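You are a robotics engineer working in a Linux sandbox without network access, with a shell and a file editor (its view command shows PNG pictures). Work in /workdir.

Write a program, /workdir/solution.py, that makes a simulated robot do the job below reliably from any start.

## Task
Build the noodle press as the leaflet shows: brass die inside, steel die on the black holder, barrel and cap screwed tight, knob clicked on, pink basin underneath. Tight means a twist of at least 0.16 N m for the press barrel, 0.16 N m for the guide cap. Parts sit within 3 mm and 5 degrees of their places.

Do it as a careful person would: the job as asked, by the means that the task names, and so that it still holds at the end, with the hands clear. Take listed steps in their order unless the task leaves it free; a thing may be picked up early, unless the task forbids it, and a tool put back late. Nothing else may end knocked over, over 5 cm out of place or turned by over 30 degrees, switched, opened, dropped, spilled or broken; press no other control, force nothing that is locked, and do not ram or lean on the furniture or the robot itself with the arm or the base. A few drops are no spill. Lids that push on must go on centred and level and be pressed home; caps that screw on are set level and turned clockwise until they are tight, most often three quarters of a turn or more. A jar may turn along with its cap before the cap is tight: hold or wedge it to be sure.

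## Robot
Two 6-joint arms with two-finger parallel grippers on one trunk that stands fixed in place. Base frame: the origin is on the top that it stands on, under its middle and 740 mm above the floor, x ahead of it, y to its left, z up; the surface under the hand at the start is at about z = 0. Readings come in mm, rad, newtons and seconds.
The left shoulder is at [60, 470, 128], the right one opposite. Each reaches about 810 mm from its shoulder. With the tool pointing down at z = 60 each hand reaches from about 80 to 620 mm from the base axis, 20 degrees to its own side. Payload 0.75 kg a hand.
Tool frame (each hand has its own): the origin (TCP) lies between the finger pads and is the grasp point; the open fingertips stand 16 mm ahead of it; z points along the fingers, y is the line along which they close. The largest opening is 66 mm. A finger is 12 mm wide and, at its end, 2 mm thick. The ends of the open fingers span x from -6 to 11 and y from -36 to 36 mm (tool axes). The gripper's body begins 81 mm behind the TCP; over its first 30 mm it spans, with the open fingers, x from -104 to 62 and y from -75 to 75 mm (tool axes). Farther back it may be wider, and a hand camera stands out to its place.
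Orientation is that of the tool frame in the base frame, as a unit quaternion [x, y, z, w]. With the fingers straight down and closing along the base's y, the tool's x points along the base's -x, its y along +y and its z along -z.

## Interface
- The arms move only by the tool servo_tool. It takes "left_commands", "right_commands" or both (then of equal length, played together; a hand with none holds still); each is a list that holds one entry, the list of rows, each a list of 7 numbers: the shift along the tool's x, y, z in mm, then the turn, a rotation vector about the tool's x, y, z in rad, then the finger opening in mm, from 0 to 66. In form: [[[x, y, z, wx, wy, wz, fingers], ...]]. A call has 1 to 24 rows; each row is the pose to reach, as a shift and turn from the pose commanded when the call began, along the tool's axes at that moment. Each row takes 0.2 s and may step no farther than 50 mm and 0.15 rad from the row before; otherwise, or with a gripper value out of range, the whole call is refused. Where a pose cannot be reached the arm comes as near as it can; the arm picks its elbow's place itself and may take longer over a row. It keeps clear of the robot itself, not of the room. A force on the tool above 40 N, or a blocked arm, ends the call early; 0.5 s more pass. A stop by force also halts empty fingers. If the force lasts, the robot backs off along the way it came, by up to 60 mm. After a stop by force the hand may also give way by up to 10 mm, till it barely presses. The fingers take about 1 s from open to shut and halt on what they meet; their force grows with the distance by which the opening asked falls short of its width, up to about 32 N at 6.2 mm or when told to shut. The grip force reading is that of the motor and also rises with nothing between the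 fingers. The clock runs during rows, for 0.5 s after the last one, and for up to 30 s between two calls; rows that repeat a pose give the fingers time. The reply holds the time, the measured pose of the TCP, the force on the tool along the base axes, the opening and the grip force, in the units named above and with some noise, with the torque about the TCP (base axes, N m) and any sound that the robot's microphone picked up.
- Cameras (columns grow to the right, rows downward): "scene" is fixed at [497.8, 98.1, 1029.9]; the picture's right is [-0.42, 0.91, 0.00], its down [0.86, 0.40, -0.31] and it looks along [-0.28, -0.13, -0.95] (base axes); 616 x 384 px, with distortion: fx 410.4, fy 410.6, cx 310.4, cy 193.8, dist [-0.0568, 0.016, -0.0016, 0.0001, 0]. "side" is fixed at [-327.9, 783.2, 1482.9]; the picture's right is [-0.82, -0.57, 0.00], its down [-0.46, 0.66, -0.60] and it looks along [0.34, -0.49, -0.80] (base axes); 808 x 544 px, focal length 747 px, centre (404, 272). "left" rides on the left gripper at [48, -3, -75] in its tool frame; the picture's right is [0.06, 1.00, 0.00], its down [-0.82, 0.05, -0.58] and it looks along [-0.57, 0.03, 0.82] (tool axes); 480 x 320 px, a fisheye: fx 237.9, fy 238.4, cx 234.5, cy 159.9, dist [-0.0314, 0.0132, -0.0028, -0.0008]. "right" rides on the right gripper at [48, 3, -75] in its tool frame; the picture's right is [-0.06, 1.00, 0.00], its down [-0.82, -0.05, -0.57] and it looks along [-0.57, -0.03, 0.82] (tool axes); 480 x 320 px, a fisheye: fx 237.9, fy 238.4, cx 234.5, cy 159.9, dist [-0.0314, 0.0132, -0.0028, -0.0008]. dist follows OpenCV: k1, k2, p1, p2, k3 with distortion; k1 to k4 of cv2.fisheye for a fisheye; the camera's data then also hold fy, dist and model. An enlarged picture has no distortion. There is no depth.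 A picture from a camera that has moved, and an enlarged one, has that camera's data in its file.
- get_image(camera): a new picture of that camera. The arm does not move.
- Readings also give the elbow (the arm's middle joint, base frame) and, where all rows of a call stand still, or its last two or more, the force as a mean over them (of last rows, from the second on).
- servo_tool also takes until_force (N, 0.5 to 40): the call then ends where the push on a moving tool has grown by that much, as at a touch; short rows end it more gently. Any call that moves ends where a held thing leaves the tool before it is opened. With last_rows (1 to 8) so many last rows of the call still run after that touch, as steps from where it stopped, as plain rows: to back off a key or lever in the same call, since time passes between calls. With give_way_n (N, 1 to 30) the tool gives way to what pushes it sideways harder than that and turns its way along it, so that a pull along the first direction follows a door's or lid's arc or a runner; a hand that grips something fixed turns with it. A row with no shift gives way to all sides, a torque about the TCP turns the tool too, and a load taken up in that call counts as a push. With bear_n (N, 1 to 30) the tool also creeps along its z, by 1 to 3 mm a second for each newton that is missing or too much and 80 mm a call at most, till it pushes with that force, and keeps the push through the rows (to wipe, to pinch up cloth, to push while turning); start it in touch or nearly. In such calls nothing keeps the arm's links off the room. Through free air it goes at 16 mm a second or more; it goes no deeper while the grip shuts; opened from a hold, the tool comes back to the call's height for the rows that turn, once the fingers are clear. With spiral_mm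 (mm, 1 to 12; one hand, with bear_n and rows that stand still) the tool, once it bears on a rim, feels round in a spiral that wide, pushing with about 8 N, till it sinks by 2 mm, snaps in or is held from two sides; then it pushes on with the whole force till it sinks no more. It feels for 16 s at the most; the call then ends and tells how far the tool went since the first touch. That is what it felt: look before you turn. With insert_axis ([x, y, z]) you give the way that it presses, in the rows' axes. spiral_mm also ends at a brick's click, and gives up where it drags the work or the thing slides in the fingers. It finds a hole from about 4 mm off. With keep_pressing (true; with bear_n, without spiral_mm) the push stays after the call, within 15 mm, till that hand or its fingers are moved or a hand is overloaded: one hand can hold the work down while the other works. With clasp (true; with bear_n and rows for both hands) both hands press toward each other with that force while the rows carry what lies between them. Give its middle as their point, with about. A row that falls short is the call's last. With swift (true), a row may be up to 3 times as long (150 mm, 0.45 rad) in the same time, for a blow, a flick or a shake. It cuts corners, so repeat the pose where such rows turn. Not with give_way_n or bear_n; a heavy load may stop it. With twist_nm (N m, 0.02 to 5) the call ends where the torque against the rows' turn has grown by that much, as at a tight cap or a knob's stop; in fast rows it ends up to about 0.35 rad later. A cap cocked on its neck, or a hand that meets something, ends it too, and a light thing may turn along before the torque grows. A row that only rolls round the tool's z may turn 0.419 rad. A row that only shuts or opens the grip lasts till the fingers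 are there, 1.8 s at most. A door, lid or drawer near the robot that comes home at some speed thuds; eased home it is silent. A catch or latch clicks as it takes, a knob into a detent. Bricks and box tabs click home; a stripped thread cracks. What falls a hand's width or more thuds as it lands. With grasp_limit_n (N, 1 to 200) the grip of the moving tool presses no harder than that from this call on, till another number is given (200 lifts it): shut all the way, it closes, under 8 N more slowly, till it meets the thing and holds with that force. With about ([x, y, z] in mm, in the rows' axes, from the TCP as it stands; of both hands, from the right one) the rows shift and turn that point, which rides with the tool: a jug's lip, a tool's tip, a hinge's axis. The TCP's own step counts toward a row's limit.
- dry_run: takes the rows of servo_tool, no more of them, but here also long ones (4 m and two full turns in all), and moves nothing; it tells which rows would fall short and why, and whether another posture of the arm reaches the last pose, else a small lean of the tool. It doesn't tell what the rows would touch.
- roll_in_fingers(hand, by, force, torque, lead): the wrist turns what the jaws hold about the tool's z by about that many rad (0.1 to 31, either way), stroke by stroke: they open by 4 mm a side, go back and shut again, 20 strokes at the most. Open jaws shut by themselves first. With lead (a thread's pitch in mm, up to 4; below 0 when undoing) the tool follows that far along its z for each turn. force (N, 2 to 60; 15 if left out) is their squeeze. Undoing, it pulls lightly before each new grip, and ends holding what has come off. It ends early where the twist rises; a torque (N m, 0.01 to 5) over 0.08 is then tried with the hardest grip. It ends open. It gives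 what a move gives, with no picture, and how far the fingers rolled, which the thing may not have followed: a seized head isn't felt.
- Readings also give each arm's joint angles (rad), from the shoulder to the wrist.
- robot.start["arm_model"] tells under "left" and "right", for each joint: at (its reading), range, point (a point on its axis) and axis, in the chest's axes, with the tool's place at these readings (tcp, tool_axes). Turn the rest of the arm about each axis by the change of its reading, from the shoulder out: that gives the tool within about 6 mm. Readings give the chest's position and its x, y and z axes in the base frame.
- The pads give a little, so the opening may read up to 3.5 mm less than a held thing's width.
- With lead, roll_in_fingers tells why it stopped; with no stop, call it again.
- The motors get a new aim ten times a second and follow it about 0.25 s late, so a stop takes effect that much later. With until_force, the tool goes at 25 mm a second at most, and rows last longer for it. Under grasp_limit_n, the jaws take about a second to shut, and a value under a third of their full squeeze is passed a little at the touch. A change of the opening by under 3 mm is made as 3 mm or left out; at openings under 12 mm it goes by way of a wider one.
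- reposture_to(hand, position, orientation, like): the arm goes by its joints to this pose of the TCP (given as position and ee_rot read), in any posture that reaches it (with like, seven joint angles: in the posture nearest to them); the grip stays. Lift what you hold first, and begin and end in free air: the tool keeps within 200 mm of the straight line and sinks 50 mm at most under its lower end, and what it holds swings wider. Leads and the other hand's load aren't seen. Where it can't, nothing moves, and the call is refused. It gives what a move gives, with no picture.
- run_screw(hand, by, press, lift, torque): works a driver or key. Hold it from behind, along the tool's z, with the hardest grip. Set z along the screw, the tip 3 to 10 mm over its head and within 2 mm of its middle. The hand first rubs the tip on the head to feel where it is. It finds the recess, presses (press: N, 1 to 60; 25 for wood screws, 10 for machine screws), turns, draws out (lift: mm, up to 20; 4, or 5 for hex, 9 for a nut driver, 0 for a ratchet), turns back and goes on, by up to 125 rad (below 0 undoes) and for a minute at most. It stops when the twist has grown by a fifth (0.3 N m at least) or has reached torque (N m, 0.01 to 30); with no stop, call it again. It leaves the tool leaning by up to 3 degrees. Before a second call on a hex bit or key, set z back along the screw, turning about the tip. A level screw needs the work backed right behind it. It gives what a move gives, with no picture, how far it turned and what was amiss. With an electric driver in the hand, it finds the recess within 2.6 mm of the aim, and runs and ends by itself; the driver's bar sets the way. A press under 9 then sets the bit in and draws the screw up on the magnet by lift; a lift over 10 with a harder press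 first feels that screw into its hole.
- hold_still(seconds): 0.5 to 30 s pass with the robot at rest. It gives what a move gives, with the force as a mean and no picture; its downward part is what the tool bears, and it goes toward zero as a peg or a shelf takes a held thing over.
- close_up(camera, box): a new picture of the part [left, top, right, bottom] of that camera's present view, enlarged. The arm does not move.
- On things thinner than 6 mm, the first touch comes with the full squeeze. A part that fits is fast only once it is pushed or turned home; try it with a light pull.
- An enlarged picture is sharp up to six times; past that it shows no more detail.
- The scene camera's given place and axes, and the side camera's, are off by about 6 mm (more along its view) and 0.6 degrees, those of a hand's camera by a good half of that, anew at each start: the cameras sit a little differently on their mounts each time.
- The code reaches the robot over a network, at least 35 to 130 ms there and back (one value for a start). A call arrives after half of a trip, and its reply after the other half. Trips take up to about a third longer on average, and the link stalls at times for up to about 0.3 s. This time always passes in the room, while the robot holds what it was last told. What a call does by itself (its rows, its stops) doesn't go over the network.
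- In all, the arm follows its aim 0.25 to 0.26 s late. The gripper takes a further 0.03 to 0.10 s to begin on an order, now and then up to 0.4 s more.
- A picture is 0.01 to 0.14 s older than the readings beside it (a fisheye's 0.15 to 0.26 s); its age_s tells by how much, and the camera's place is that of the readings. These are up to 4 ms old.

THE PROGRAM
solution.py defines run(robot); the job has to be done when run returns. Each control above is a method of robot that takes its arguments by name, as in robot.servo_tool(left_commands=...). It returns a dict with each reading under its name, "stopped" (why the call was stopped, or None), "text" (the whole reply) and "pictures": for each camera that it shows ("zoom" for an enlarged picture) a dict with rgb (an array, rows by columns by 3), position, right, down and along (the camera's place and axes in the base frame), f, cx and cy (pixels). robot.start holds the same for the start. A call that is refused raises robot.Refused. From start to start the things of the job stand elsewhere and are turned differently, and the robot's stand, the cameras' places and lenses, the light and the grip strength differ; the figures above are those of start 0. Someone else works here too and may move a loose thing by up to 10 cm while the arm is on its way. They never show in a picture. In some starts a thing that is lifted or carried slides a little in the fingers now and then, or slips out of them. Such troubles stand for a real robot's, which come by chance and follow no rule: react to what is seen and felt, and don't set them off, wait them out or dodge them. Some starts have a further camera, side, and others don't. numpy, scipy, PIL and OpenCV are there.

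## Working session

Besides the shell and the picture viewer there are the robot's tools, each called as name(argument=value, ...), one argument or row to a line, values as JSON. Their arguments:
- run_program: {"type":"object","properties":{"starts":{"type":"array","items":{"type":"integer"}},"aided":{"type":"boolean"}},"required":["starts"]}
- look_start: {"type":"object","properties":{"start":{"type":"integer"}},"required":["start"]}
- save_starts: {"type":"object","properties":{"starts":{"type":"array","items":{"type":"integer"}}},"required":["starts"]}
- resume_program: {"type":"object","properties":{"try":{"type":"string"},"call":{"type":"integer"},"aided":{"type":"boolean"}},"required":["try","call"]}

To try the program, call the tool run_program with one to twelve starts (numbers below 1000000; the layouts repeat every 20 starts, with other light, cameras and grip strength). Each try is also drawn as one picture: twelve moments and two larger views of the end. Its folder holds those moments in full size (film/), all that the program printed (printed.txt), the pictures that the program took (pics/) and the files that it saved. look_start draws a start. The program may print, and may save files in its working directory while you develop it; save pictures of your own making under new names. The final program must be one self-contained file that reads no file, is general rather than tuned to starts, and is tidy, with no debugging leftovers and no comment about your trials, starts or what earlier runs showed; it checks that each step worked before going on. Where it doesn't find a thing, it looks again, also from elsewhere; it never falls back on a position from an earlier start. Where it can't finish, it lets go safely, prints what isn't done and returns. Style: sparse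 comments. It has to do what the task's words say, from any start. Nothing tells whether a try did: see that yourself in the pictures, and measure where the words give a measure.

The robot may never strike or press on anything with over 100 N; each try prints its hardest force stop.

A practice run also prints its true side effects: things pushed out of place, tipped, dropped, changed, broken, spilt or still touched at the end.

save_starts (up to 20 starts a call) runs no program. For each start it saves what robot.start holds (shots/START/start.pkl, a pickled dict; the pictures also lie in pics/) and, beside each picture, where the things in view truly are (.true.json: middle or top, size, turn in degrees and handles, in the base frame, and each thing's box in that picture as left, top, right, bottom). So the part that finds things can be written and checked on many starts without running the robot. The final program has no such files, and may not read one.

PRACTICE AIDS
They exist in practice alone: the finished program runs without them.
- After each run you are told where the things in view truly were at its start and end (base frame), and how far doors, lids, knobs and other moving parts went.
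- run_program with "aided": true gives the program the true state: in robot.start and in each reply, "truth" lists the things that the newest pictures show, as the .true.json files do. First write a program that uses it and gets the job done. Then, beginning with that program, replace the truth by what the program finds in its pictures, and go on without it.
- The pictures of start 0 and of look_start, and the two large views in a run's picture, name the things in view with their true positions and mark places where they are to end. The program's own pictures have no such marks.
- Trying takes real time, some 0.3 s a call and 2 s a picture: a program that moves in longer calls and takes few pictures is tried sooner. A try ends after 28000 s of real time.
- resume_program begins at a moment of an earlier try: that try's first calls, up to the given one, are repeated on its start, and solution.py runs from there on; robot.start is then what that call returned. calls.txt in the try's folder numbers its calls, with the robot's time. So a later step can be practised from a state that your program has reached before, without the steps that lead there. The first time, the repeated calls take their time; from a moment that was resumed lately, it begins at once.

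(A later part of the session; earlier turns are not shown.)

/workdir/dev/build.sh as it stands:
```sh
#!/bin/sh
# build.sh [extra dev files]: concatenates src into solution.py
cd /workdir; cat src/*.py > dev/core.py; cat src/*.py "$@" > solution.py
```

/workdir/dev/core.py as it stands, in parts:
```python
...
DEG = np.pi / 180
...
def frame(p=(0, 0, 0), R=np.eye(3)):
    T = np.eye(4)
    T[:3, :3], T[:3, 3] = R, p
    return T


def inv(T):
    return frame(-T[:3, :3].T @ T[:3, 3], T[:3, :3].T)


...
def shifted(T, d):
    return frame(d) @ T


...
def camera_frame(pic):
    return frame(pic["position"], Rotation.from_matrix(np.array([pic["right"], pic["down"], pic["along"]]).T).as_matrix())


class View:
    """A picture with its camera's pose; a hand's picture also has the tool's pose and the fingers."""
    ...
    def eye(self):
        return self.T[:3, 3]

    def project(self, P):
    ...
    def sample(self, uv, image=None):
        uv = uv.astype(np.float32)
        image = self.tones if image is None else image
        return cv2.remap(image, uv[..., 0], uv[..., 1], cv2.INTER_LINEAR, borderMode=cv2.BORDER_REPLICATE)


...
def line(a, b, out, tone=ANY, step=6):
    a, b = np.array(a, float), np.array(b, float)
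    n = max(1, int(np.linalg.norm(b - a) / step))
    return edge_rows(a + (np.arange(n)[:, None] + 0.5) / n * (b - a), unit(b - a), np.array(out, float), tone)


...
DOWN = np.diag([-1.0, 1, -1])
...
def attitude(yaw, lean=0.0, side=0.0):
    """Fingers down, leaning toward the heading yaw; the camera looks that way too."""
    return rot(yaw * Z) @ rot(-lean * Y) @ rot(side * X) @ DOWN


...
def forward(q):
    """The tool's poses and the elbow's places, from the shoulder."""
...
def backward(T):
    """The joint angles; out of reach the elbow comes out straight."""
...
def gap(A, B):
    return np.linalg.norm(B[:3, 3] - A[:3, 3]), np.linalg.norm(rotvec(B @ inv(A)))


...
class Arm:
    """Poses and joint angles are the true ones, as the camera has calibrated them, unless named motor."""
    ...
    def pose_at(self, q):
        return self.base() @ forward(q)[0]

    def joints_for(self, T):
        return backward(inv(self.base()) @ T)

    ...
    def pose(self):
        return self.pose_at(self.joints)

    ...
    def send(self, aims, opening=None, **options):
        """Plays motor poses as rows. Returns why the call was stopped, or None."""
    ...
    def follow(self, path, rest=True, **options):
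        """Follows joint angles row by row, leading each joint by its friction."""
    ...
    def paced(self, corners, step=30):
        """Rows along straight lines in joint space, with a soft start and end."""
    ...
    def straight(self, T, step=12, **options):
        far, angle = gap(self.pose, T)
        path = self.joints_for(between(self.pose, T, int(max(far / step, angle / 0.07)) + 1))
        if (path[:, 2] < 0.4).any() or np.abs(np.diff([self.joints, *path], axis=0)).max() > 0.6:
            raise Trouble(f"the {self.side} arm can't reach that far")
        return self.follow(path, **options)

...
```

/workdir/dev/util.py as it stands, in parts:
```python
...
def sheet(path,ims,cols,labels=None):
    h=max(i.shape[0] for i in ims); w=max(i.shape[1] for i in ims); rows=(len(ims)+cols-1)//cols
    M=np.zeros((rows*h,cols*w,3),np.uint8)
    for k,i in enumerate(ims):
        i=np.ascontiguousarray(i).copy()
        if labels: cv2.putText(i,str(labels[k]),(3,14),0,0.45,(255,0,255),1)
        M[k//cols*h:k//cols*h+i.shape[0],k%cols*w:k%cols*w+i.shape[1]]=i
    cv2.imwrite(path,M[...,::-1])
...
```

run_program(
  starts=[2,4],
  aided=true,
)

```text
start 2: the program crashed; ended at 80 s after 50 calls; force stops 0; side effects: none; picture: runs/011_start2/film.png
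truly, at the start (base frame, mm): noodle basin middle [166.0, 277.0, 24.0], turned 54.0 degrees; fine die middle [237.0, -256.0, 8.0], turned -46.0 degrees; coarse die middle [195.0, -329.0, 8.0], turned 96.0 degrees; press plunger middle [395.0, -408.0, 63.0], turned -138.0 degrees; press barrel middle [355.0, 160.0, 27.0], turned -172.0 degrees; guide cap middle [361.0, -208.0, 11.0], turned -104.0 degrees; wooden knob middle [186.0, -160.0, 18.0], turned 131.0 degrees; leaflet middle [531.0, 10.0, 133.0], turned -90.0 degrees
truly, at the end (base frame, mm): noodle basin middle [166.0, 277.0, 24.0], turned 54.0 degrees; fine die middle [237.0, -256.0, 8.0], turned -46.0 degrees; coarse die middle [195.0, -329.0, 8.0], turned 96.0 degrees; press plunger middle [395.0, -408.0, 63.0], turned -138.0 degrees; press barrel middle [355.0, 160.0, 27.0], turned -172.0 degrees; guide cap middle [361.0, -208.0, 11.0], turned -104.0 degrees; wooden knob middle [186.0, -160.0, 18.0], turned 131.0 degrees; leaflet middle [531.0, 10.0, 133.0], turned -90.0 degrees
right [ 1.3 -0.5  1. ] [ 0.7 -1.1 -0.7] 9.9 0.9 [ 0.  0. -8.] [-1.83  0.66 -1.24] 0.1 0.01
right [-0.1  0.   0.7] [0.8 0.1 0.9] 9.9 0.99 [-3.5 -1.5 -0.4] [-0.22  0.18 -0.29] 0.09 0.01
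right [-0.2 -1.3  0.1] [-0.2 -0.   0.2] 8.4 0.91 [-2.3  2.2 -2.1] [-0.63 -0.41  0.05] 0.08 0.01
right [ 0.7 -0.3  2.2] [-0.2 -0.3 -0. ] 2.8 0.93 [ 1.3  2.  -0.4] [-0.75 -0.75 -0.22] 0.06 0.01
right [-0.5 -0.6 -0.2] [ 0.3 -0.6 -0.6] 10.0 0.96 [-0.2  1.1 -0.2] [ 0.2  -0.05 -0.15] 0.06 0.02
Traceback (most recent call last):
  File "solution.py", line 640, in run
    n = A.reply["t"]; A.settle(P); e1 = A.pose[:3, 3] - P[:3, 3]
                      ~~~~~~~~^^^
  File "solution.py", line 593, in settle
    stopped = self.straight(T)
  File "solution.py", line 580, in straight
    return self.follow(path, **options)
           ~~~~~~~~~~~^^^^^^^^^^^^^^^^^
  File "solution.py", line 553, in follow
    stopped = self.send(aims[:22], **options)
  File "solution.py", line 535, in send
    reply = self.robot.servo_tool(**{self.side + "_commands": [rows]}, **options)
Refused: row 1 steps farther than a row can; nothing moved

start 4: the program ran to its end; ended at 223 s after 155 calls; force stops 0; side effects: none; picture: runs/011_start4/film.png
truly, at the start (base frame, mm): noodle basin middle [314.0, 367.0, 24.0], turned 6.0 degrees; fine die middle [516.0, -264.0, 8.0], turned 95.0 degrees; coarse die middle [365.0, -159.0, 8.0], turned -118.0 degrees; press plunger middle [212.0, -371.0, 63.0], turned 83.0 degrees; press barrel middle [205.0, 166.0, 27.0], turned -1.0 degrees; guide cap middle [368.0, -259.0, 11.0], turned -41.0 degrees; wooden knob middle [146.0, -261.0, 18.0], turned -63.0 degrees; leaflet middle [573.0, -4.0, 133.0], turned -93.0 degrees
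truly, at the end (base frame, mm): noodle basin middle [314.0, 367.0, 24.0], turned 6.0 degrees; fine die middle [516.0, -264.0, 8.0], turned 95.0 degrees; coarse die middle [365.0, -159.0, 8.0], turned -118.0 degrees; press plunger middle [212.0, -371.0, 63.0], turned 83.0 degrees; press barrel middle [205.0, 166.0, 27.0], turned -1.0 degrees; guide cap middle [368.0, -259.0, 11.0], turned -41.0 degrees; wooden knob middle [146.0, -261.0, 18.0], turned -63.0 degrees
right [ 0.8 -2.2  1.3] [ 0.1 -0.4 -0.7] 10.2 0.89 [0.  0.  6.3] [ 0.14  1.4  -0.69] 0.1 0.01
right [-0.2  0.6  1.6] [ 0.  -0.1  1.7] 10.2 0.97 [-0.4  1.9 -0.7] [-0.15  0.01 -0.18] 0.09 0.01
right [-1.9  1.9  1.3] [-0.2  0.1  0.1] 7.2 0.89 [-0.5 -2.2 -2.4] [-0.4   0.2   0.23] 0.08 0.01
right [-0.6 -0.9  2.8] [-0.2 -0.2  0.1] 2.9 0.92 [0.1 3.5 4.4] [ 0.61 -0.39 -0.19] 0.05 0.01
right [-1.6 -0.7 -1.8] [ 0.1 -0.1 -0.7] 10.1 0.92 [-0.8 -2.  -0. ] [-0.2   0.51 -0.02] 0.05 0.01
right [-0.1  1.7 -0.7] [-0.7  0.   0.1] 10.1 0.95 [-0.7  1.  -0.4] [-0.4  -0.2  -0.03] 0.05 0.02
[ 1.300e-02  7.000e-03  2.000e-03 -1.500e-02 -1.900e-02 -9.000e-03
 -1.100e-02 -5.000e-03 -1.000e-03  3.000e-03  3.000e-03 -3.000e-03
 -5.217e+00 -6.411e+00 -2.051e+00 -2.590e-01 -5.940e-01  5.360e-01
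  4.000e-03 -2.000e-03 -0.000e+00] [[-10. -16. -10.   2.  -5.  -8.]
 [  3.   8.   6.   8.   3.   3.]]
left [0.7 2.5 1.3] [-0.3  0.1 -0.2] 2.9 0.72 [12.2 -6.9 -4.1] [ 0.34 -1.36  0.34] 0.09 0.01
left [ 0.8 -1.9 -1. ] [ 0.4  0.8 -0.5] 10.1 0.85 [ 3.7 -3.1  1.1] [-0.33 -1.04 -0.04] 0.09 0.01
left [0.3 1.7 1.3] [-0.1 -0.2 -0.2] 5.7 0.81 [-1.2  2.7 -0.4] [ 0.2  -0.52 -0.15] 0.09 0.01
left [1.3 1.8 2.8] [ 0.2 -0.9  0.4] 10.3 0.28 [1.4 7.3 1.4] [ 1.51 -2.14  0.07] 0.05 0.0
left [ 0.2  1.  -1.2] [ 0.3 -0.1 -0.3] 3.7 0.9 [ 1.2 -3.8  1.4] [-0.87 -0.57 -0.02] 0.05 0.01
left [ 0.2  0.4 -4.8] [ 1.   0.2 -0.1] 10.1 0.84 [-0.5  0.4  2.4] [0.12 0.19 0.47] 0.04 0.01
[-4.000e-03 -3.000e-03 -1.700e-02 -4.400e-02  3.400e-02 -6.000e-03
  1.000e-03 -3.000e-03  4.000e-03 -3.000e-03  2.000e-03 -2.000e-03
  7.369e+00  7.994e+00 -9.560e-01  1.370e-01  2.139e+00  1.700e-01
 -9.000e-03 -1.000e-03 -0.000e+00] [[ -1. -13. -15. -11.   0.  -2.]
 [ 10.  14.   1.  -8.  11.  12.]]
```

```bash
cd /workdir && df -h . | tail -1 && cat > dev/rec.py <<'E'
import pickle, time
class Recorder:
    def __init__(s, robot):
        s.robot, s.start, s.Refused = robot, robot.start, robot.Refused
        s.log = [("start", {}, s.strip(robot.start))]
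    def strip(s, r): return {**r, "pictures": {k: {a: b for a, b in p.items() if a != "rgb"} for k, p in r.get("pictures", {}).items()}}
    def __getattr__(s, name):
        def call(**kw):
            try: r = getattr(s.robot, name)(**kw)
            except s.Refused as e:
                s.log.append((name, kw, str(e))); raise
            s.log.append((name, kw, s.strip(r))); return r
        return call
_run = run
def run(robot):
    r = Recorder(robot)
    try: _run(r)
    finally: pickle.dump(r.log, open("calls.pkl", "wb"))
E
cat > dev/e7.py <<'E'
def run(robot):
    import pickle
    L, A = Arm(robot, "left"), Arm(robot, "right")
    def go(A, P): 
        s = A.follow(A.paced([A.joints, A.joints_for(P)]))
        if s: print("STOP", s, A.reply["text"])
    go(L, frame((300, 450, 300), DOWN))
    log=[]
    for P in (frame((280, 0, 260), attitude(1.1, .5)), frame((250, -250, 200), attitude(.7, .1))):
        go(A, P); q0 = A.motor.copy()
        def to(q, n):
            A.send([frame(A.shoulder) @ forward(q)[0]] * n); log.append((q.copy(), A.motor.copy(), np.array(A.reply["right_joint angles"])[[0,1,3,4,5,6]], A.reply["t"]))
        q = backward(shifted(A.aim, -A.shoulder))
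        for s in [1]*10+[-1]*20+[1]*10:
            q = q + s * 0.003; to(q, 1)
    pickle.dump(log, open("log.pkl", "wb"))
E
dev/build.sh dev/e7.py dev/rec.py
```

```text
/dev/vda        252G  2.0G   80G   3% /
```

run_program(
  starts=[2,4],
  aided=true,
)

```text
start 2: the program ran to its end; ended at 77 s after 83 calls; force stops 0; side effects: none; picture: runs/012_start2/film.png
truly, at the start (base frame, mm): noodle basin middle [166.0, 277.0, 24.0], turned 54.0 degrees; fine die middle [237.0, -256.0, 8.0], turned -46.0 degrees; coarse die middle [195.0, -329.0, 8.0], turned 96.0 degrees; press plunger middle [395.0, -408.0, 63.0], turned -138.0 degrees; press barrel middle [355.0, 160.0, 27.0], turned -172.0 degrees; guide cap middle [361.0, -208.0, 11.0], turned -104.0 degrees; wooden knob middle [186.0, -160.0, 18.0], turned 131.0 degrees; leaflet middle [531.0, 10.0, 133.0], turned -90.0 degrees
truly, at the end (base frame, mm): noodle basin middle [166.0, 277.0, 24.0], turned 54.0 degrees; fine die middle [237.0, -256.0, 8.0], turned -46.0 degrees; coarse die middle [195.0, -329.0, 8.0], turned 96.0 degrees; press plunger middle [395.0, -408.0, 63.0], turned -138.0 degrees; press barrel middle [355.0, 160.0, 27.0], turned -172.0 degrees; guide cap middle [361.0, -208.0, 11.0], turned -104.0 degrees; wooden knob middle [186.0, -160.0, 18.0], turned 131.0 degrees; leaflet middle [531.0, 10.0, 133.0], turned -90.0 degrees

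start 4: the program ran to its end; ended at 79 s after 83 calls; force stops 0; side effects: none; picture: runs/012_start4/film.png
truly, at the start (base frame, mm): noodle basin middle [314.0, 367.0, 24.0], turned 6.0 degrees; fine die middle [516.0, -264.0, 8.0], turned 95.0 degrees; coarse die middle [365.0, -159.0, 8.0], turned -118.0 degrees; press plunger middle [212.0, -371.0, 63.0], turned 83.0 degrees; press barrel middle [205.0, 166.0, 27.0], turned -1.0 degrees; guide cap middle [368.0, -259.0, 11.0], turned -41.0 degrees; wooden knob middle [146.0, -261.0, 18.0], turned -63.0 degrees; leaflet middle [573.0, -4.0, 133.0], turned -93.0 degrees
truly, at the end (base frame, mm): noodle basin middle [314.0, 367.0, 24.0], turned 6.0 degrees; fine die middle [516.0, -264.0, 8.0], turned 95.0 degrees; coarse die middle [365.0, -159.0, 8.0], turned -118.0 degrees; press plunger middle [212.0, -371.0, 63.0], turned 83.0 degrees; press barrel middle [205.0, 166.0, 27.0], turned -1.0 degrees; guide cap middle [368.0, -259.0, 11.0], turned -41.0 degrees; wooden knob middle [146.0, -261.0, 18.0], turned -63.0 degrees; leaflet middle [573.0, -4.0, 133.0], turned -93.0 degrees
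```

```bash
cd /workdir && cat > dev/t2.py <<'E'
from util import *
for d in sorted(glob.glob('runs/012*')):
  log=pickle.load(open(d+'/log.pkl','rb'))
  for part in (log[:40],log[40:]):
    q=np.array([l[0] for l in part]); m=np.array([l[1] for l in part])
    for j in (0,1,2,3,4,5):
        print(j,'lead',' '.join('%3d'%round(x) for x in (q-m)[:,j]*1000))
    print()
c=pickle.load(open(d+'/calls.pkl','rb')); print(c[5][2]['text'])
E
python3 dev/t2.py
```

```text
0 lead   1   2   2   3   4   3   0   3   3   3  -1  -4  -7  -8  -7  -8  -7  -7  -9  -8  -7  -4  -7  -8  -7 -10  -8  -9  -8  -7  -4  -1   3   5   3   4   2   3   5   5
1 lead   1   4   8   7   8   5   7   4   7   8   4   1  -3  -7  -9 -11 -14 -17 -17 -14 -16 -16 -17 -16 -17 -15 -17 -14 -16 -13  -8  -5   0   0   4   7   5   9   4   7
2 lead  -7  -4  -3   3   1   2   4   5  -3   0  -6  -7  -7  -4  -7  -4  -4  -5  -6  -6  -9  -4  -5  -6  -4  -7  -4  -8  -4  -8  -5  -3  -1   3   3   3   5   3   8   8
3 lead   9  13  12  11   8   8  11   5   8   7   8  10   8   7   4   9   7   1  12   7   7   1   4   4   4  11   6  12   6   1   1   7   3   6   7   5   8  11   6   4
4 lead   2  -1   3  -1   3   0   3  -5   7   1  -1  -4  -1  -3  -4  -5  -3  -6  -5  -1  -3  -5  -6  -3  -7  -4  -9  -4  -9  -4   3   2  -5  -5  -2   2  -7   0  -7  -5
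5 lead  -2  -3  -2  -3   0  -2  -8  -2  -2  -3  -6  -7  -9  -7  -5  -6  -2  -4  -9  -3  -7  -2  -4  -6  -3  -6  -7  -7  -4  -6  -3  -2   4   3  -1  -2   0  -2  -1   1

0 lead   3   6   9   3   5   7   3   5   7   3  -1  -3  -5  -7  -3  -4  -7  -5  -5  -1  -4  -7  -3  -3  -1   0   0  -2  -5  -3   1   5   6   1   4   1   6   6   6   8
1 lead  10   9  13  14  12  16  13  14  12  12   8   5   2   1   4   1  -1   1  -1   2   0   1  -2  -1   0   0  -1   1   1  -1   4   7   9  12  14  14  15  13   9  11
2 lead  -4   1   2   2   4  -1   3   3   2   2   0  -4  -8 -11 -12  -8  -6  -8  -6  -9  -8  -9  -7  -9 -12 -10 -10 -11  -9  -7  -2   2   3   5   2   3   1   2   4   4
3 lead   1  -2  -1   1   1  -3   2  -3   0   2   1  -3  -2   0  -4  -3  -1   0  -1  -5  -3  -3  -5  -5  -8  -7  -9   0   0  -2   0   1  -2   3  -1   3  -3   0  -3  -1
4 lead  -2   0   5   5   6   9   2   5   2   1  -2  -1   3   2   2  -2  -2   0  -5   2  -3   0  -3  -4  -3  -1  -2   1  -1  -5   2   4   3   2   4   3   6   4   2   0
5 lead  -2  -1   2  -4   2   4  -4   1   1  -1  -6  -8  -8 -11  -4  -3  -6  -2  -2   2  -4  -4   1  -3   1   0   2  -3  -5  -2   2   5   6  -3   1  -5   1  -1   3   2

0 lead   1   3   4  -1   2   2   2   4   3   4   0  -3  -5 -10  -9 -10 -11  -9 -11 -12 -12 -13 -10 -12 -12  -9 -11 -12  -9 -11  -7  -4  -1   1   2   1   1   3   3   4
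1 lead  -1   1   5   7  10   9   4   6  10   8   4   2  -1  -3  -6 -10 -13 -14 -15 -16 -13 -15 -11 -15 -13 -14  -9 -13 -12 -14 -12  -7  -3   0   3   6   8  11  10  10
2 lead  -5   0  -3  -1  -2   1   2   6  -1   3   0  -5  -7  -8  -9  -9  -9  -8  -9  -6  -9  -8 -11 -10 -12  -9 -15 -10 -10  -8  -3  -4  -3   2  -1  -7  -6  -2   1   3
3 lead   8  12   8  13  11  14  14   8   7   8  10   7   5  12   4   5  10   5   6   8   7  13   7  12  12   6   6   9   4   6   4   8   8   7   9   9  12  12  12   8
4 lead   5   3   4   2   1  -3  -6  -3   3   1   1  -4  -5  -5  -3  -4  -4  -1  -2  -1  -3  -5   1  -8  -3  -8   0  -7  -3  -6  -4   6  -1  -1   3   5   3  -3  -4  -1
5 lead   2   2   0  -1   0  -3  -2  -1   3   2  -5  -7  -7 -15  -9  -8  -8  -3  -6 -10  -6  -9  -5  -6  -9  -4  -6 -10  -5  -6  -2   0   4   4  -1  -1  -6   0   0   0

0 lead   1   2   5   4   5   8   6   6   4   8   2  -1  -3  -7  -7  -6  -6  -4  -6  -9  -7  -6  -6  -6  -3  -4  -5  -5   1  -3  -2   3   3   4   7   7   9   7   5   4
1 lead  17  19  13  15  15  17  16  13  15  18  11   8   5   4   2   0  -2   2  -1  -2   1  -1  -2  -1  -1  -2   1   0   0   1   4   7   9  13  17  12  15  16  15  16
2 lead  -9  -6  -5   0   0   1   2   2   1  -2  -5  -8 -10 -14 -14  -9  -9 -10  -9  -8 -12  -9  -9  -8 -10  -9 -11  -8 -10 -10  -7  -3   0   2   2   1   1   1   2   0
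3 lead   3   3   1   5   2  -1   3   3   1   2   1  -1  -4  -3  -4  -2  -3  -3  -4   4   1  -2  -1  -4  -4  -4  -2  -3  -7  -2   3   1   5   4   0   1  -3   2   3   2
4 lead   8   7   3   2   5   6   3   3   7   8   1   6   3   5   2  -1  -4   2  -2  -2  -1  -1  -2  -4   1  -4  -3  -5  -3  -2   2   6   4   3   5   2   8   6   5   8
5 lead  -1  -2   0  -2   1   5   0   2   0   3  -3  -2  -4  -6  -4  -2  -1   1  -1  -3  -8  -6  -5  -4   0   0   0  -2   6   1  -6   1  -1  -1   3   0   6   5   2   0

t: 10.6
left_position: [297.6, 451.3, 299.5]
left_ee_rot: [0.002, 1.0, -0.007, -0.001]
left_wrist_force: [-2.6, -0.5, -2.8]
left_moment: [0.05, 0.05, 0.01]
left_gripper_width: 66.0
left_finger_force: 0.0
left_joint angles: [0.066, -0.37, 0.0, 1.705, 0.014, 1.808, 0.066]
left_elbow: [7.2, 473.9, 429.0]
right_position: [276.1, -1.1, 254.9]
right_ee_rot: [-0.506, 0.829, 0.127, 0.203]
right_wrist_force: [1.9, 2.2, 1.3]
right_moment: [0.0, -0.08, 0.08]
right_gripper_width: 66.0
right_finger_force: 0.1
right_joint angles: [1.147, 0.225, 0.0, 1.264, -0.021, 1.171, 0.054]
right_elbow: [110.9, -355.9, 407.0]
right joints allow a turn about the tool's z of: [2.967, -2.967]
chest position: [-0.1, -0.1, 128.0]
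chest axes: [[1.0, 0.0, 0.0], [0.0, 1.0, 0.0], [0.0, 0.0, 1.0]]
```

```bash
cd /workdir && cat > dev/e7.py <<'E'
def run(robot):
    import pickle
    L, A = Arm(robot, "left"), Arm(robot, "right")
    def go(A, P): 
        s = A.follow(A.paced([A.joints, A.joints_for(P)]))
        if s: print("STOP", s, A.reply["text"])
    go(L, frame((300, 450, 300), DOWN))
    log=[]
    for P, n in ((frame((280, 0, 260), attitude(1.1, .5)),1), (frame((280, 0, 200), attitude(1.1, .2)),4)):
        go(A, P); q0 = A.motor.copy()
        def to(q):
            A.send([frame(A.shoulder) @ forward(q)[0]] * n); log.append((q.copy(), A.motor.copy(), np.array(A.reply["right_joint angles"])[[0,1,3,4,5,6]], A.reply["t"]))
        q = backward(shifted(A.aim, -A.shoulder))
        for s in [0]*4+[12]+[0]*5+[.7]*30:
            q = q + s * 0.001; to(q)
    pickle.dump(log, open("log.pkl", "wb"))
E
dev/build.sh dev/e7.py dev/rec.py
```

```text
(no output)
```

run_program(
  starts=[4],
  aided=true,
)

```text
start 4: the program ran to its end; ended at 102 s after 83 calls; force stops 0; side effects: none; picture: runs/013_start4/film.png
truly, at the start (base frame, mm): noodle basin middle [314.0, 367.0, 24.0], turned 6.0 degrees; fine die middle [516.0, -264.0, 8.0], turned 95.0 degrees; coarse die middle [365.0, -159.0, 8.0], turned -118.0 degrees; press plunger middle [212.0, -371.0, 63.0], turned 83.0 degrees; press barrel middle [205.0, 166.0, 27.0], turned -1.0 degrees; guide cap middle [368.0, -259.0, 11.0], turned -41.0 degrees; wooden knob middle [146.0, -261.0, 18.0], turned -63.0 degrees; leaflet middle [573.0, -4.0, 133.0], turned -93.0 degrees
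truly, at the end (base frame, mm): noodle basin middle [314.0, 367.0, 24.0], turned 6.0 degrees; fine die middle [516.0, -264.0, 8.0], turned 95.0 degrees; coarse die middle [365.0, -159.0, 8.0], turned -118.0 degrees; press plunger middle [212.0, -371.0, 63.0], turned 83.0 degrees; press barrel middle [205.0, 166.0, 27.0], turned -1.0 degrees; guide cap middle [368.0, -259.0, 11.0], turned -41.0 degrees; wooden knob middle [146.0, -261.0, 18.0], turned -63.0 degrees; leaflet middle [573.0, -4.0, 133.0], turned -93.0 degrees
```

```bash
cd /workdir && cat > dev/t2.py <<'E'
from util import *
for d in sorted(glob.glob('runs/013*')):
  log=pickle.load(open(d+'/log.pkl','rb'))
  for part in (log[:40],log[40:]):
    q=np.array([l[0] for l in part]); m=np.array([l[1] for l in part]); m2=np.array([l[2] for l in part])
    for j in (0,1,2,3,4,5):
        print(j,'pos',' '.join('%2d'%round(x) for x in (m2-m2[0])[:,j]*1000))
    print()
c=pickle.load(open('runs/011_start4/log.pkl','rb')) 
E
python3 dev/t2.py
```

```text
0 pos  0  0  0  0  5  7  7  7  7  7  7  9 12 12 12 14 16 16 16 16 16 16 19 19 19 19 19 19 21 23 23 26 26 28 28 28 28 28 28 28
1 pos  0  0  0 -2 -2 -2  0  0  0  0  0  0  0  2  2  2  2  5  5  5  5  5  5  5  7  7  7  7  7 14 14 14 14 14 14 14 14 14 14 14
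2 pos  0 -2 -2 -2 -2  2  2  2  2  4  7  9 11 11 11 11 14 16 16 16 16 16 19 23 23 23 25 25 26 26 26 26 30 32 37 39 37 39 39 39
3 pos  0  0  0  0 12 12 12 12 12 12 12 12 12 14 14 14 14 24 26 26 23 23 21 21 26 26 26 26 26 28 28 28 28 28 28 31 31 36 36 36
4 pos  0  0  0  0 18 18 18 18 18 18 16 13 13 21 23 21 16 21 21 18 20 20 18 14 28 27 21 21 20 30 28 25 23 20 18 25 27 25 25 21
5 pos  0  0  0  0  9 11 11 11 11 11 11 13 16 16 16 20 21 20 20 20 21 21 25 25 25 25 25 25 25 27 28 30 32 34 34 34 34 34 34 34

0 pos  0 -2 -2 -2  0  0  0  0  0  0  2  4  4  5  9  9 11 11 11 11 11 11 12 14 14 14 14 16 16 18 18 19 19 21 21 23 23 23 23 25
1 pos  0  2  2  2  5  5  7  7  7  7 10 10 10 10 10 10 10 16 16 16 16 17 17 23 23 23 23 24 24 24 28 28 30 30 30 30 33 33 33 33
2 pos  0  0  0 -2  7  7  8  8  8 10 10 10 10 10 10 10 10 12 12 12 12 14 19 17 17 17 17 17 17 19 21 19 19 19 22 26 26 24 24 24
3 pos  0  0  0  0 13 13 13 13 13 13 13 13 13 13 12 12 12 15 15 15 15 15 15 20 20 20 22 22 22 22 24 24 24 24 24 24 27 27 27 27
4 pos  0  0  0  0  5  5  5  5  5  5 11 11  9  5 11 11 11 19 19 18 14 14  9 23 19 19 19 19 16 16 28 28 28 25 19 14 32 32 30 26
5 pos  0  0  0  0 14 14 14 14 14 14 18 20 20 21 25 25 27 27 27 27 28 28 30 30 30 30 30 32 32 34 35 37 37 39 39 41 41 41 41 41
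```

```bash
cd /workdir && cat > dev/t2.py <<'E'
from util import *
for d in sorted(glob.glob('runs/013*')):
  log=pickle.load(open(d+'/log.pkl','rb'))
  for part in (log[:40],):
    q=np.array([l[0] for l in part]); m=np.array([l[1] for l in part]); m2=np.array([l[2] for l in part])
    for j in (0,1,2,3,4,5):
        print(j,'pos',' '.join('%4.1f'%(x) for x in (m-m[0])[:,j]*1000))
    P=forward(m)[0][:,:3,3]; P2=forward(m2)[0][:,:3,3]; Pq=forward(q)[0][:,:3,3]
    for k in range(3):
        print('tcp',' '.join('%4.1f'%x for x in (P-P[0])[:,k]));print('jnt',' '.join('%4.1f'%x for x in (P2-P[0])[:,k]));print('cmd',' '.join('%4.1f'%x for x in (Pq-P[0])[:,k]))
E
python3 dev/t2.py
```

```text
0 pos  0.0  0.0  0.2  0.2  5.8  6.8  7.2  7.4  7.5  7.8  8.5  9.2 12.7 14.0 14.2 13.8 15.2 16.7 16.2 16.6 17.0 17.2 19.3 19.7 20.1 19.5 21.1 21.2 22.3 23.6 23.3 25.4 26.1 28.5 29.0 27.9 29.2 28.9 29.2 28.7
1 pos  0.0  0.0 -0.1 -0.1 -1.2 -1.5 -0.2 -0.4 -1.8 -2.0 -0.7  0.2 -1.5  1.3  1.1  2.7  1.9  4.3  5.4  4.0  5.3  5.1  5.3  5.2  6.7  8.2  6.2  6.5  7.4 13.4 13.5 12.8 14.2 14.9 12.7 12.0 14.4 15.2 15.4 14.5
2 pos  0.0 -0.4 -0.5 -0.9  1.4  5.0  3.0  4.0  6.2  7.2 10.1 10.4 14.3 13.3 13.5 12.0 17.3 17.3 15.2 18.6 16.6 17.5 21.1 25.5 26.7 24.0 28.0 28.2 27.6 28.5 28.7 30.0 30.6 31.7 41.5 43.7 39.8 37.6 37.4 40.8
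3 pos  0.0  0.0 -0.1 -0.1 10.9 11.6 10.9 10.8 10.7 10.6  9.4 12.2 10.3 10.2 10.1 13.2 13.0 22.8 24.7 23.6 20.9 20.8 21.0 21.3 25.2 27.1 24.7 24.7 24.6 24.8 26.6 27.9 27.1 25.6 25.4 32.2 29.1 34.3 34.1 36.5
4 pos  0.0  0.3  0.6  1.0 15.3 13.6 17.0 16.3 15.4 14.6 13.6 12.4  7.8 20.7 20.6 21.0 13.8 19.2 22.0 15.1 20.1 19.3 17.1 13.1 24.3 27.3 19.1 18.5 18.5 27.8 26.4 21.9 22.6 20.6 13.0 19.9 25.2 26.0 26.1 19.7
5 pos  0.0 -0.0  0.2  0.2  9.9 10.9 11.3 11.5 11.7 12.0 14.1 13.3 19.9 20.4 20.6 19.8 21.3 22.2 19.6 20.9 22.8 23.1 25.2 23.8 27.4 24.7 25.7 25.8 25.1 30.2 29.7 31.6 32.4 36.8 37.4 34.4 38.0 35.0 35.3 34.4
tcp  0.0 -0.0 -0.1 -0.1 -5.8 -6.5 -6.6 -6.7 -6.9 -7.0 -7.2 -7.9 -9.2 -10.5 -10.6 -10.8 -11.3 -13.9 -14.0 -13.8 -13.7 -13.8 -14.9 -15.1 -16.8 -16.8 -16.9 -16.9 -17.3 -18.4 -18.5 -19.5 -19.7 -20.5 -20.9 -22.2 -22.3 -22.9 -23.0 -23.0
jnt -0.1  0.0  0.0 -0.1 -5.7 -6.9 -6.8 -6.8 -6.8 -6.9 -7.0 -7.8 -9.4 -10.2 -10.3 -11.1 -11.9 -13.9 -14.3 -14.0 -13.7 -13.7 -14.8 -14.8 -16.5 -16.4 -16.2 -16.2 -17.1 -18.8 -18.6 -19.8 -19.9 -20.8 -21.0 -22.1 -22.1 -23.0 -23.0 -22.7
cmd -1.0 -1.0 -1.0 -1.0 -9.6 -9.6 -9.6 -9.6 -9.6 -9.6 -10.2 -10.7 -11.2 -11.7 -12.2 -12.7 -13.2 -13.7 -14.2 -14.7 -15.3 -15.8 -16.3 -16.8 -17.3 -17.8 -18.3 -18.9 -19.4 -19.9 -20.4 -20.9 -21.4 -22.0 -22.5 -23.0 -23.5 -24.0 -24.6 -25.1
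tcp  0.0  0.0  0.0 -0.0 -0.7 -0.7 -0.8 -0.8 -1.1 -1.1 -1.1 -0.5  0.1 -1.3 -1.3 -0.8 -0.2  0.2  0.2  0.7  0.2  0.2  0.5  0.6 -0.9 -0.8 -0.1 -0.0  0.4 -0.4 -0.1  0.9  0.9  1.5  1.1 -0.2 -0.2  0.4  0.5  1.0
jnt -0.2  0.1  0.1 -0.2 -1.1 -1.2 -0.9 -0.9 -0.9 -1.2 -1.3 -0.7 -0.3 -1.3 -1.6 -0.8 -0.0 -0.1  0.1  0.6  0.0  0.0  0.4  0.4 -1.3 -1.1 -0.4 -0.4 -0.0 -0.4 -0.1  1.0  0.7  1.3  0.9 -0.4 -0.4 -0.0 -0.0  0.6
cmd -0.1 -0.1 -0.1 -0.1  1.2  1.2  1.2  1.2  1.2  1.2  1.3  1.3  1.4  1.5  1.5  1.6  1.6  1.7  1.7  1.8  1.8  1.9  1.9  2.0  2.0  2.1  2.1  2.2  2.2  2.2  2.3  2.3  2.3  2.4  2.4  2.4  2.4  2.5  2.5  2.5
tcp  0.0  0.1  0.2  0.3 -1.4 -2.5 -2.7 -2.9 -3.0 -3.2 -4.9 -5.4 -5.6 -7.8 -7.8 -8.1 -9.1 -10.8 -10.8 -10.8 -11.1 -11.3 -12.6 -13.9 -16.1 -16.1 -15.9 -16.1 -16.3 -20.5 -20.5 -20.3 -21.3 -21.9 -23.9 -25.0 -25.1 -24.8 -24.8 -25.1
jnt -0.5  0.3  0.3  1.3 -0.4 -2.0 -3.0 -3.0 -3.0 -3.8 -4.8 -5.3 -6.1 -7.8 -8.0 -7.8 -8.6 -11.3 -11.3 -11.1 -11.2 -11.2 -12.2 -13.4 -15.7 -15.6 -15.8 -15.8 -16.1 -20.6 -20.4 -20.1 -21.5 -22.0 -23.8 -25.1 -24.5 -25.1 -25.1 -24.8
cmd  4.4  4.4  4.4  4.4 -7.7 -7.7 -7.7 -7.7 -7.7 -7.7 -8.4 -9.1 -9.8 -10.5 -11.2 -11.9 -12.6 -13.2 -13.9 -14.6 -15.3 -16.0 -16.7 -17.4 -18.1 -18.8 -19.4 -20.1 -20.8 -21.5 -22.2 -22.9 -23.6 -24.2 -24.9 -25.6 -26.3 -26.9 -27.6 -28.3
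```

```bash
cd /workdir && cat > dev/e7.py <<'E'
def run(robot):
    L, A = Arm(robot, "left"), Arm(robot, "right")
    def go(A, P): 
        s = A.follow(A.paced([A.joints, A.joints_for(P)]))
        if s: print("STOP", s, A.reply["text"])
    go(L, frame((300, 450, 300), DOWN))
    rng = np.random.default_rng(0)
    for mode in "ABC":
      for P in (frame((300, 20, 260), attitude(1.1, .5)), frame((280, 0, 150), attitude(1.1, .2)), frame((250, -250, 180), attitude(.7, .1))):
        for rep in range(2):
          go(A, shifted(P, [*rng.normal(size=2)*20, 20])); A.straight(P)
          out = []
          for k in range(6):
            miss = P[:3, 3] - A.pose[:3, 3]; out.append("%.1f/%.1f" % (np.hypot(*miss[:2]), miss[2]))
            J = (A.pose_at(A.joints + 1e-4 * np.eye(6)) - A.pose)[:, :3, 3].T / 1e-4
            aim = backward(shifted(A.aim, -A.shoulder))
            if mode == "A":
                dq = np.r_[np.linalg.solve(J[:, :3], miss), 0, 0, 0]
                push = np.clip(dq / .001, -1, 1) * [1,1,1,0,0,0]; mid, half = A.band.mean(0), (A.band[1] - A.band[0]) / 2
                goal = np.r_[(A.motor + dq + mid)[:3], aim[3:]]
                A.send(list(frame(A.shoulder) @ forward(np.array([goal + .7*push * half] * 3 + [goal]))[0]))
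            elif mode == "B":
                dq = np.r_[0, 0, 0, np.linalg.solve(J[:2, 3:5], miss[:2]), 0]
                A.send([frame(A.shoulder) @ forward(aim + dq)[0]] * 2)
            else:
                A.send([shifted(A.aim, miss)] * 2)
          print(mode, *out, round(gap(P, A.pose)[1] / DEG, 1))
    print((A.band*1000).round())
E
dev/build.sh dev/e7.py dev/rec.py
```

```text
(no output)
```

run_program(
  starts=[4,7],
  aided=true,
)

```text
start 4: the program ran to its end; ended at 211 s after 145 calls; force stops 0; side effects: none; picture: runs/014_start4/film.png
truly, at the start (base frame, mm): noodle basin middle [314.0, 367.0, 24.0], turned 6.0 degrees; fine die middle [516.0, -264.0, 8.0], turned 95.0 degrees; coarse die middle [365.0, -159.0, 8.0], turned -118.0 degrees; press plunger middle [212.0, -371.0, 63.0], turned 83.0 degrees; press barrel middle [205.0, 166.0, 27.0], turned -1.0 degrees; guide cap middle [368.0, -259.0, 11.0], turned -41.0 degrees; wooden knob middle [146.0, -261.0, 18.0], turned -63.0 degrees; leaflet middle [573.0, -4.0, 133.0], turned -93.0 degrees
truly, at the end (base frame, mm): noodle basin middle [314.0, 367.0, 24.0], turned 6.0 degrees; fine die middle [516.0, -264.0, 8.0], turned 95.0 degrees; coarse die middle [365.0, -159.0, 8.0], turned -118.0 degrees; press plunger middle [212.0, -371.0, 63.0], turned 83.0 degrees; press barrel middle [205.0, 166.0, 27.0], turned -1.0 degrees; guide cap middle [368.0, -259.0, 11.0], turned -41.0 degrees; wooden knob middle [146.0, -261.0, 18.0], turned -63.0 degrees; leaflet middle [573.0, -4.0, 133.0], turned -93.0 degrees
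A 1.4/1.0 1.3/0.7 1.3/0.6 1.3/0.3 1.4/0.2 1.3/0.0 0.2
A 1.1/1.3 1.0/1.0 0.6/0.8 1.7/1.0 1.3/0.9 1.0/0.4 0.4
A 1.9/-0.1 0.7/1.4 0.7/-0.1 0.8/-0.1 0.6/-0.0 0.4/0.1 0.1
A 1.4/2.3 0.8/2.2 1.4/2.3 1.4/1.9 0.5/1.0 0.8/0.8 0.4
A 2.6/1.0 2.7/0.8 2.6/0.4 0.3/0.2 0.9/-0.8 1.4/-0.6 0.4
A 0.4/-0.8 0.3/-0.1 0.7/-0.2 0.6/-0.5 0.6/-0.7 0.5/-0.9 0.2
B 1.1/-0.6 0.7/1.0 0.4/1.6 0.4/3.4 0.4/3.3 0.7/3.3 0.9
B 1.3/-1.2 1.6/-2.0 0.6/-1.4 0.5/-1.2 0.5/-1.0 2.4/0.3 0.6
B 1.0/-0.3 0.6/0.0 0.3/0.6 0.4/0.7 0.5/0.7 0.6/0.6 0.4
B 0.1/2.9 0.1/2.7 0.1/2.6 0.1/2.5 0.1/2.4 0.4/2.2 0.2
B 0.6/-3.2 0.4/-3.2 0.4/-3.3 0.3/-3.3 0.9/-3.2 0.8/-3.1 1.0
B 2.1/-1.8 0.4/-1.8 0.3/-1.7 0.2/-1.7 1.1/-1.7 1.3/-1.5 0.3
C 3.0/7.3 2.5/3.6 0.7/-3.0 0.4/-3.8 1.3/0.2 0.8/3.2 1.4
C 0.9/1.2 1.2/1.0 0.8/2.0 0.5/2.3 1.5/2.3 1.6/-3.7 0.4
C 1.4/-0.2 1.3/-0.6 1.3/-0.7 0.5/-0.8 0.6/-0.8 2.0/-0.5 0.4
C 0.4/0.9 0.3/0.8 0.8/0.5 1.0/-0.0 0.1/-2.0 0.9/-2.2 0.4
C 1.4/-1.3 0.8/0.1 0.7/0.2 0.3/0.1 0.2/0.2 0.1/0.2 0.5
C 1.0/-1.6 0.2/-1.1 0.8/-0.1 0.8/-0.0 0.7/0.1 0.4/0.4 0.6
[[ -9.  -3. -13.  -0.  -0. -10.]
 [  6.  15.  -3.   7.  12.   1.]]

start 7: the program ran to its end; ended at 213 s after 145 calls; force stops 0; side effects: none; picture: runs/014_start7/film.png
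truly, at the start (base frame, mm): noodle basin middle [124.0, 254.0, 24.0], turned -155.0 degrees; fine die middle [266.0, -282.0, 8.0], turned -153.0 degrees; coarse die middle [281.0, -207.0, 8.0], turned -124.0 degrees; press plunger middle [244.0, -424.0, 63.0], turned 75.0 degrees; press barrel middle [297.0, 237.0, 27.0], turned 83.0 degrees; guide cap middle [-27.0, -192.0, 11.0], turned -117.0 degrees; wooden knob middle [458.0, -292.0, 18.0], turned 67.0 degrees; leaflet middle [483.0, 33.0, 133.0], turned -91.0 degrees
truly, at the end (base frame, mm): noodle basin middle [124.0, 254.0, 24.0], turned -155.0 degrees; fine die middle [266.0, -282.0, 8.0], turned -153.0 degrees; coarse die middle [281.0, -207.0, 8.0], turned -124.0 degrees; press plunger middle [244.0, -424.0, 63.0], turned 75.0 degrees; press barrel middle [297.0, 237.0, 27.0], turned 83.0 degrees; guide cap middle [-27.0, -192.0, 11.0], turned -117.0 degrees; wooden knob middle [458.0, -292.0, 18.0], turned 67.0 degrees; leaflet middle [483.0, 33.0, 133.0], turned -91.0 degrees
A 0.6/2.7 0.6/1.5 0.9/1.7 1.1/1.6 1.6/0.7 0.4/0.0 0.4
A 3.4/1.1 0.8/0.2 0.8/-0.9 1.1/-3.0 0.4/-1.3 0.8/-1.5 0.5
A 1.7/-0.1 0.7/-0.1 0.5/-0.2 1.0/-0.4 1.1/-0.5 1.0/-0.3 0.1
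A 1.0/1.1 0.7/0.4 1.3/0.3 1.5/1.9 1.4/1.6 0.4/0.4 0.2
A 2.6/-1.0 2.1/-1.8 1.0/-0.8 0.9/-0.7 1.5/-0.2 0.9/-0.2 0.5
A 1.3/-0.1 0.8/-2.3 1.0/-0.4 0.6/-1.8 0.2/-0.8 0.3/-0.8 0.4
B 1.9/1.3 1.7/1.3 1.4/2.5 0.7/1.9 0.6/1.8 0.1/1.7 0.7
B 1.6/1.0 1.8/-2.3 0.3/-1.0 0.4/-1.0 1.0/-0.7 0.2/-1.4 0.6
B 2.2/2.6 0.1/2.5 0.2/2.4 0.2/2.4 0.3/2.4 0.8/2.3 0.8
B 0.3/3.8 0.3/3.6 0.3/3.1 0.4/2.9 0.3/2.6 0.2/2.4 0.3
B 2.2/-0.6 1.2/-0.6 0.7/-0.8 0.8/-0.7 0.6/-0.9 0.6/-1.1 1.1
B 3.1/-0.7 1.6/-0.5 1.5/-0.9 1.6/-1.0 1.0/-0.9 0.8/-1.0 0.2
C 2.1/5.9 0.9/6.4 0.9/-5.2 2.0/-4.0 0.9/3.3 0.6/1.4 1.0
C 0.9/-0.2 0.4/0.1 0.4/0.0 0.4/0.1 0.0/3.3 1.4/3.9 0.6
C 2.0/-0.8 1.8/-1.1 1.0/-1.2 1.6/-1.2 1.3/0.4 1.1/3.8 0.5
C 0.7/1.0 0.2/1.3 0.9/1.4 1.3/0.1 0.6/-1.3 0.1/-1.7 0.3
C 1.6/-1.3 1.2/-1.1 0.0/-0.2 0.3/0.6 0.6/0.7 0.7/0.7 0.5
C 0.3/-1.1 0.3/-1.1 0.2/-1.1 0.1/-1.0 0.3/-0.9 0.6/-0.4 0.7
[[ -5.  -4. -16.  -1.   3.  -6.]
 [  2.  10.   3.  10.  10.   0.]]
```

```bash
cd /workdir && cat > dev/f1.py <<'E'
from util import *
import core
views=[]
for s in range(20):
    S=pickle.load(open(f'shots/{s}/start.pkl','rb'))
    for side in ('left','right'):
        T=frame(S[side+'_position'],Rotation.from_quat(S[side+'_ee_rot']).as_matrix()); pic=S['pictures'][side]
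        views.append((View(pic,inv(T)@camera_frame(pic)),S[side+'_gripper_width']))
# back-project on the inner planes
def plane(v,w,s,k=8):
    x,z=np.meshgrid(np.arange(-40,40,1/k),np.arange(-50,25,1/k))
    return v.sample(v.project(np.stack([x,np.full(x.shape,s*w/2),z],-1)),v.rgb)
ims=[]
for s in (1,-1):
    m=np.mean([np.log(plane(v,w,s).astype(float)+12) for v,w in views],0); ims.append((np.exp(m)-12).clip(0,255).astype(np.uint8))
    ims.append(plane(*views[8],s))
for im in ims:
    for x in range(-40,40,10): cv2.line(im,((x+40)*8,0),((x+40)*8,600),(0,200,0) if x else (255,0,0),1)
    for z in (-40,-30,-20,-10,0,16): cv2.line(im,(0,(z+50)*8),(640,(z+50)*8),(0,200,0) if z else (255,0,0),1)
sheet('v/a.png',ims,2)
E
python3 dev/f1.py
```

```text
(no output)
```

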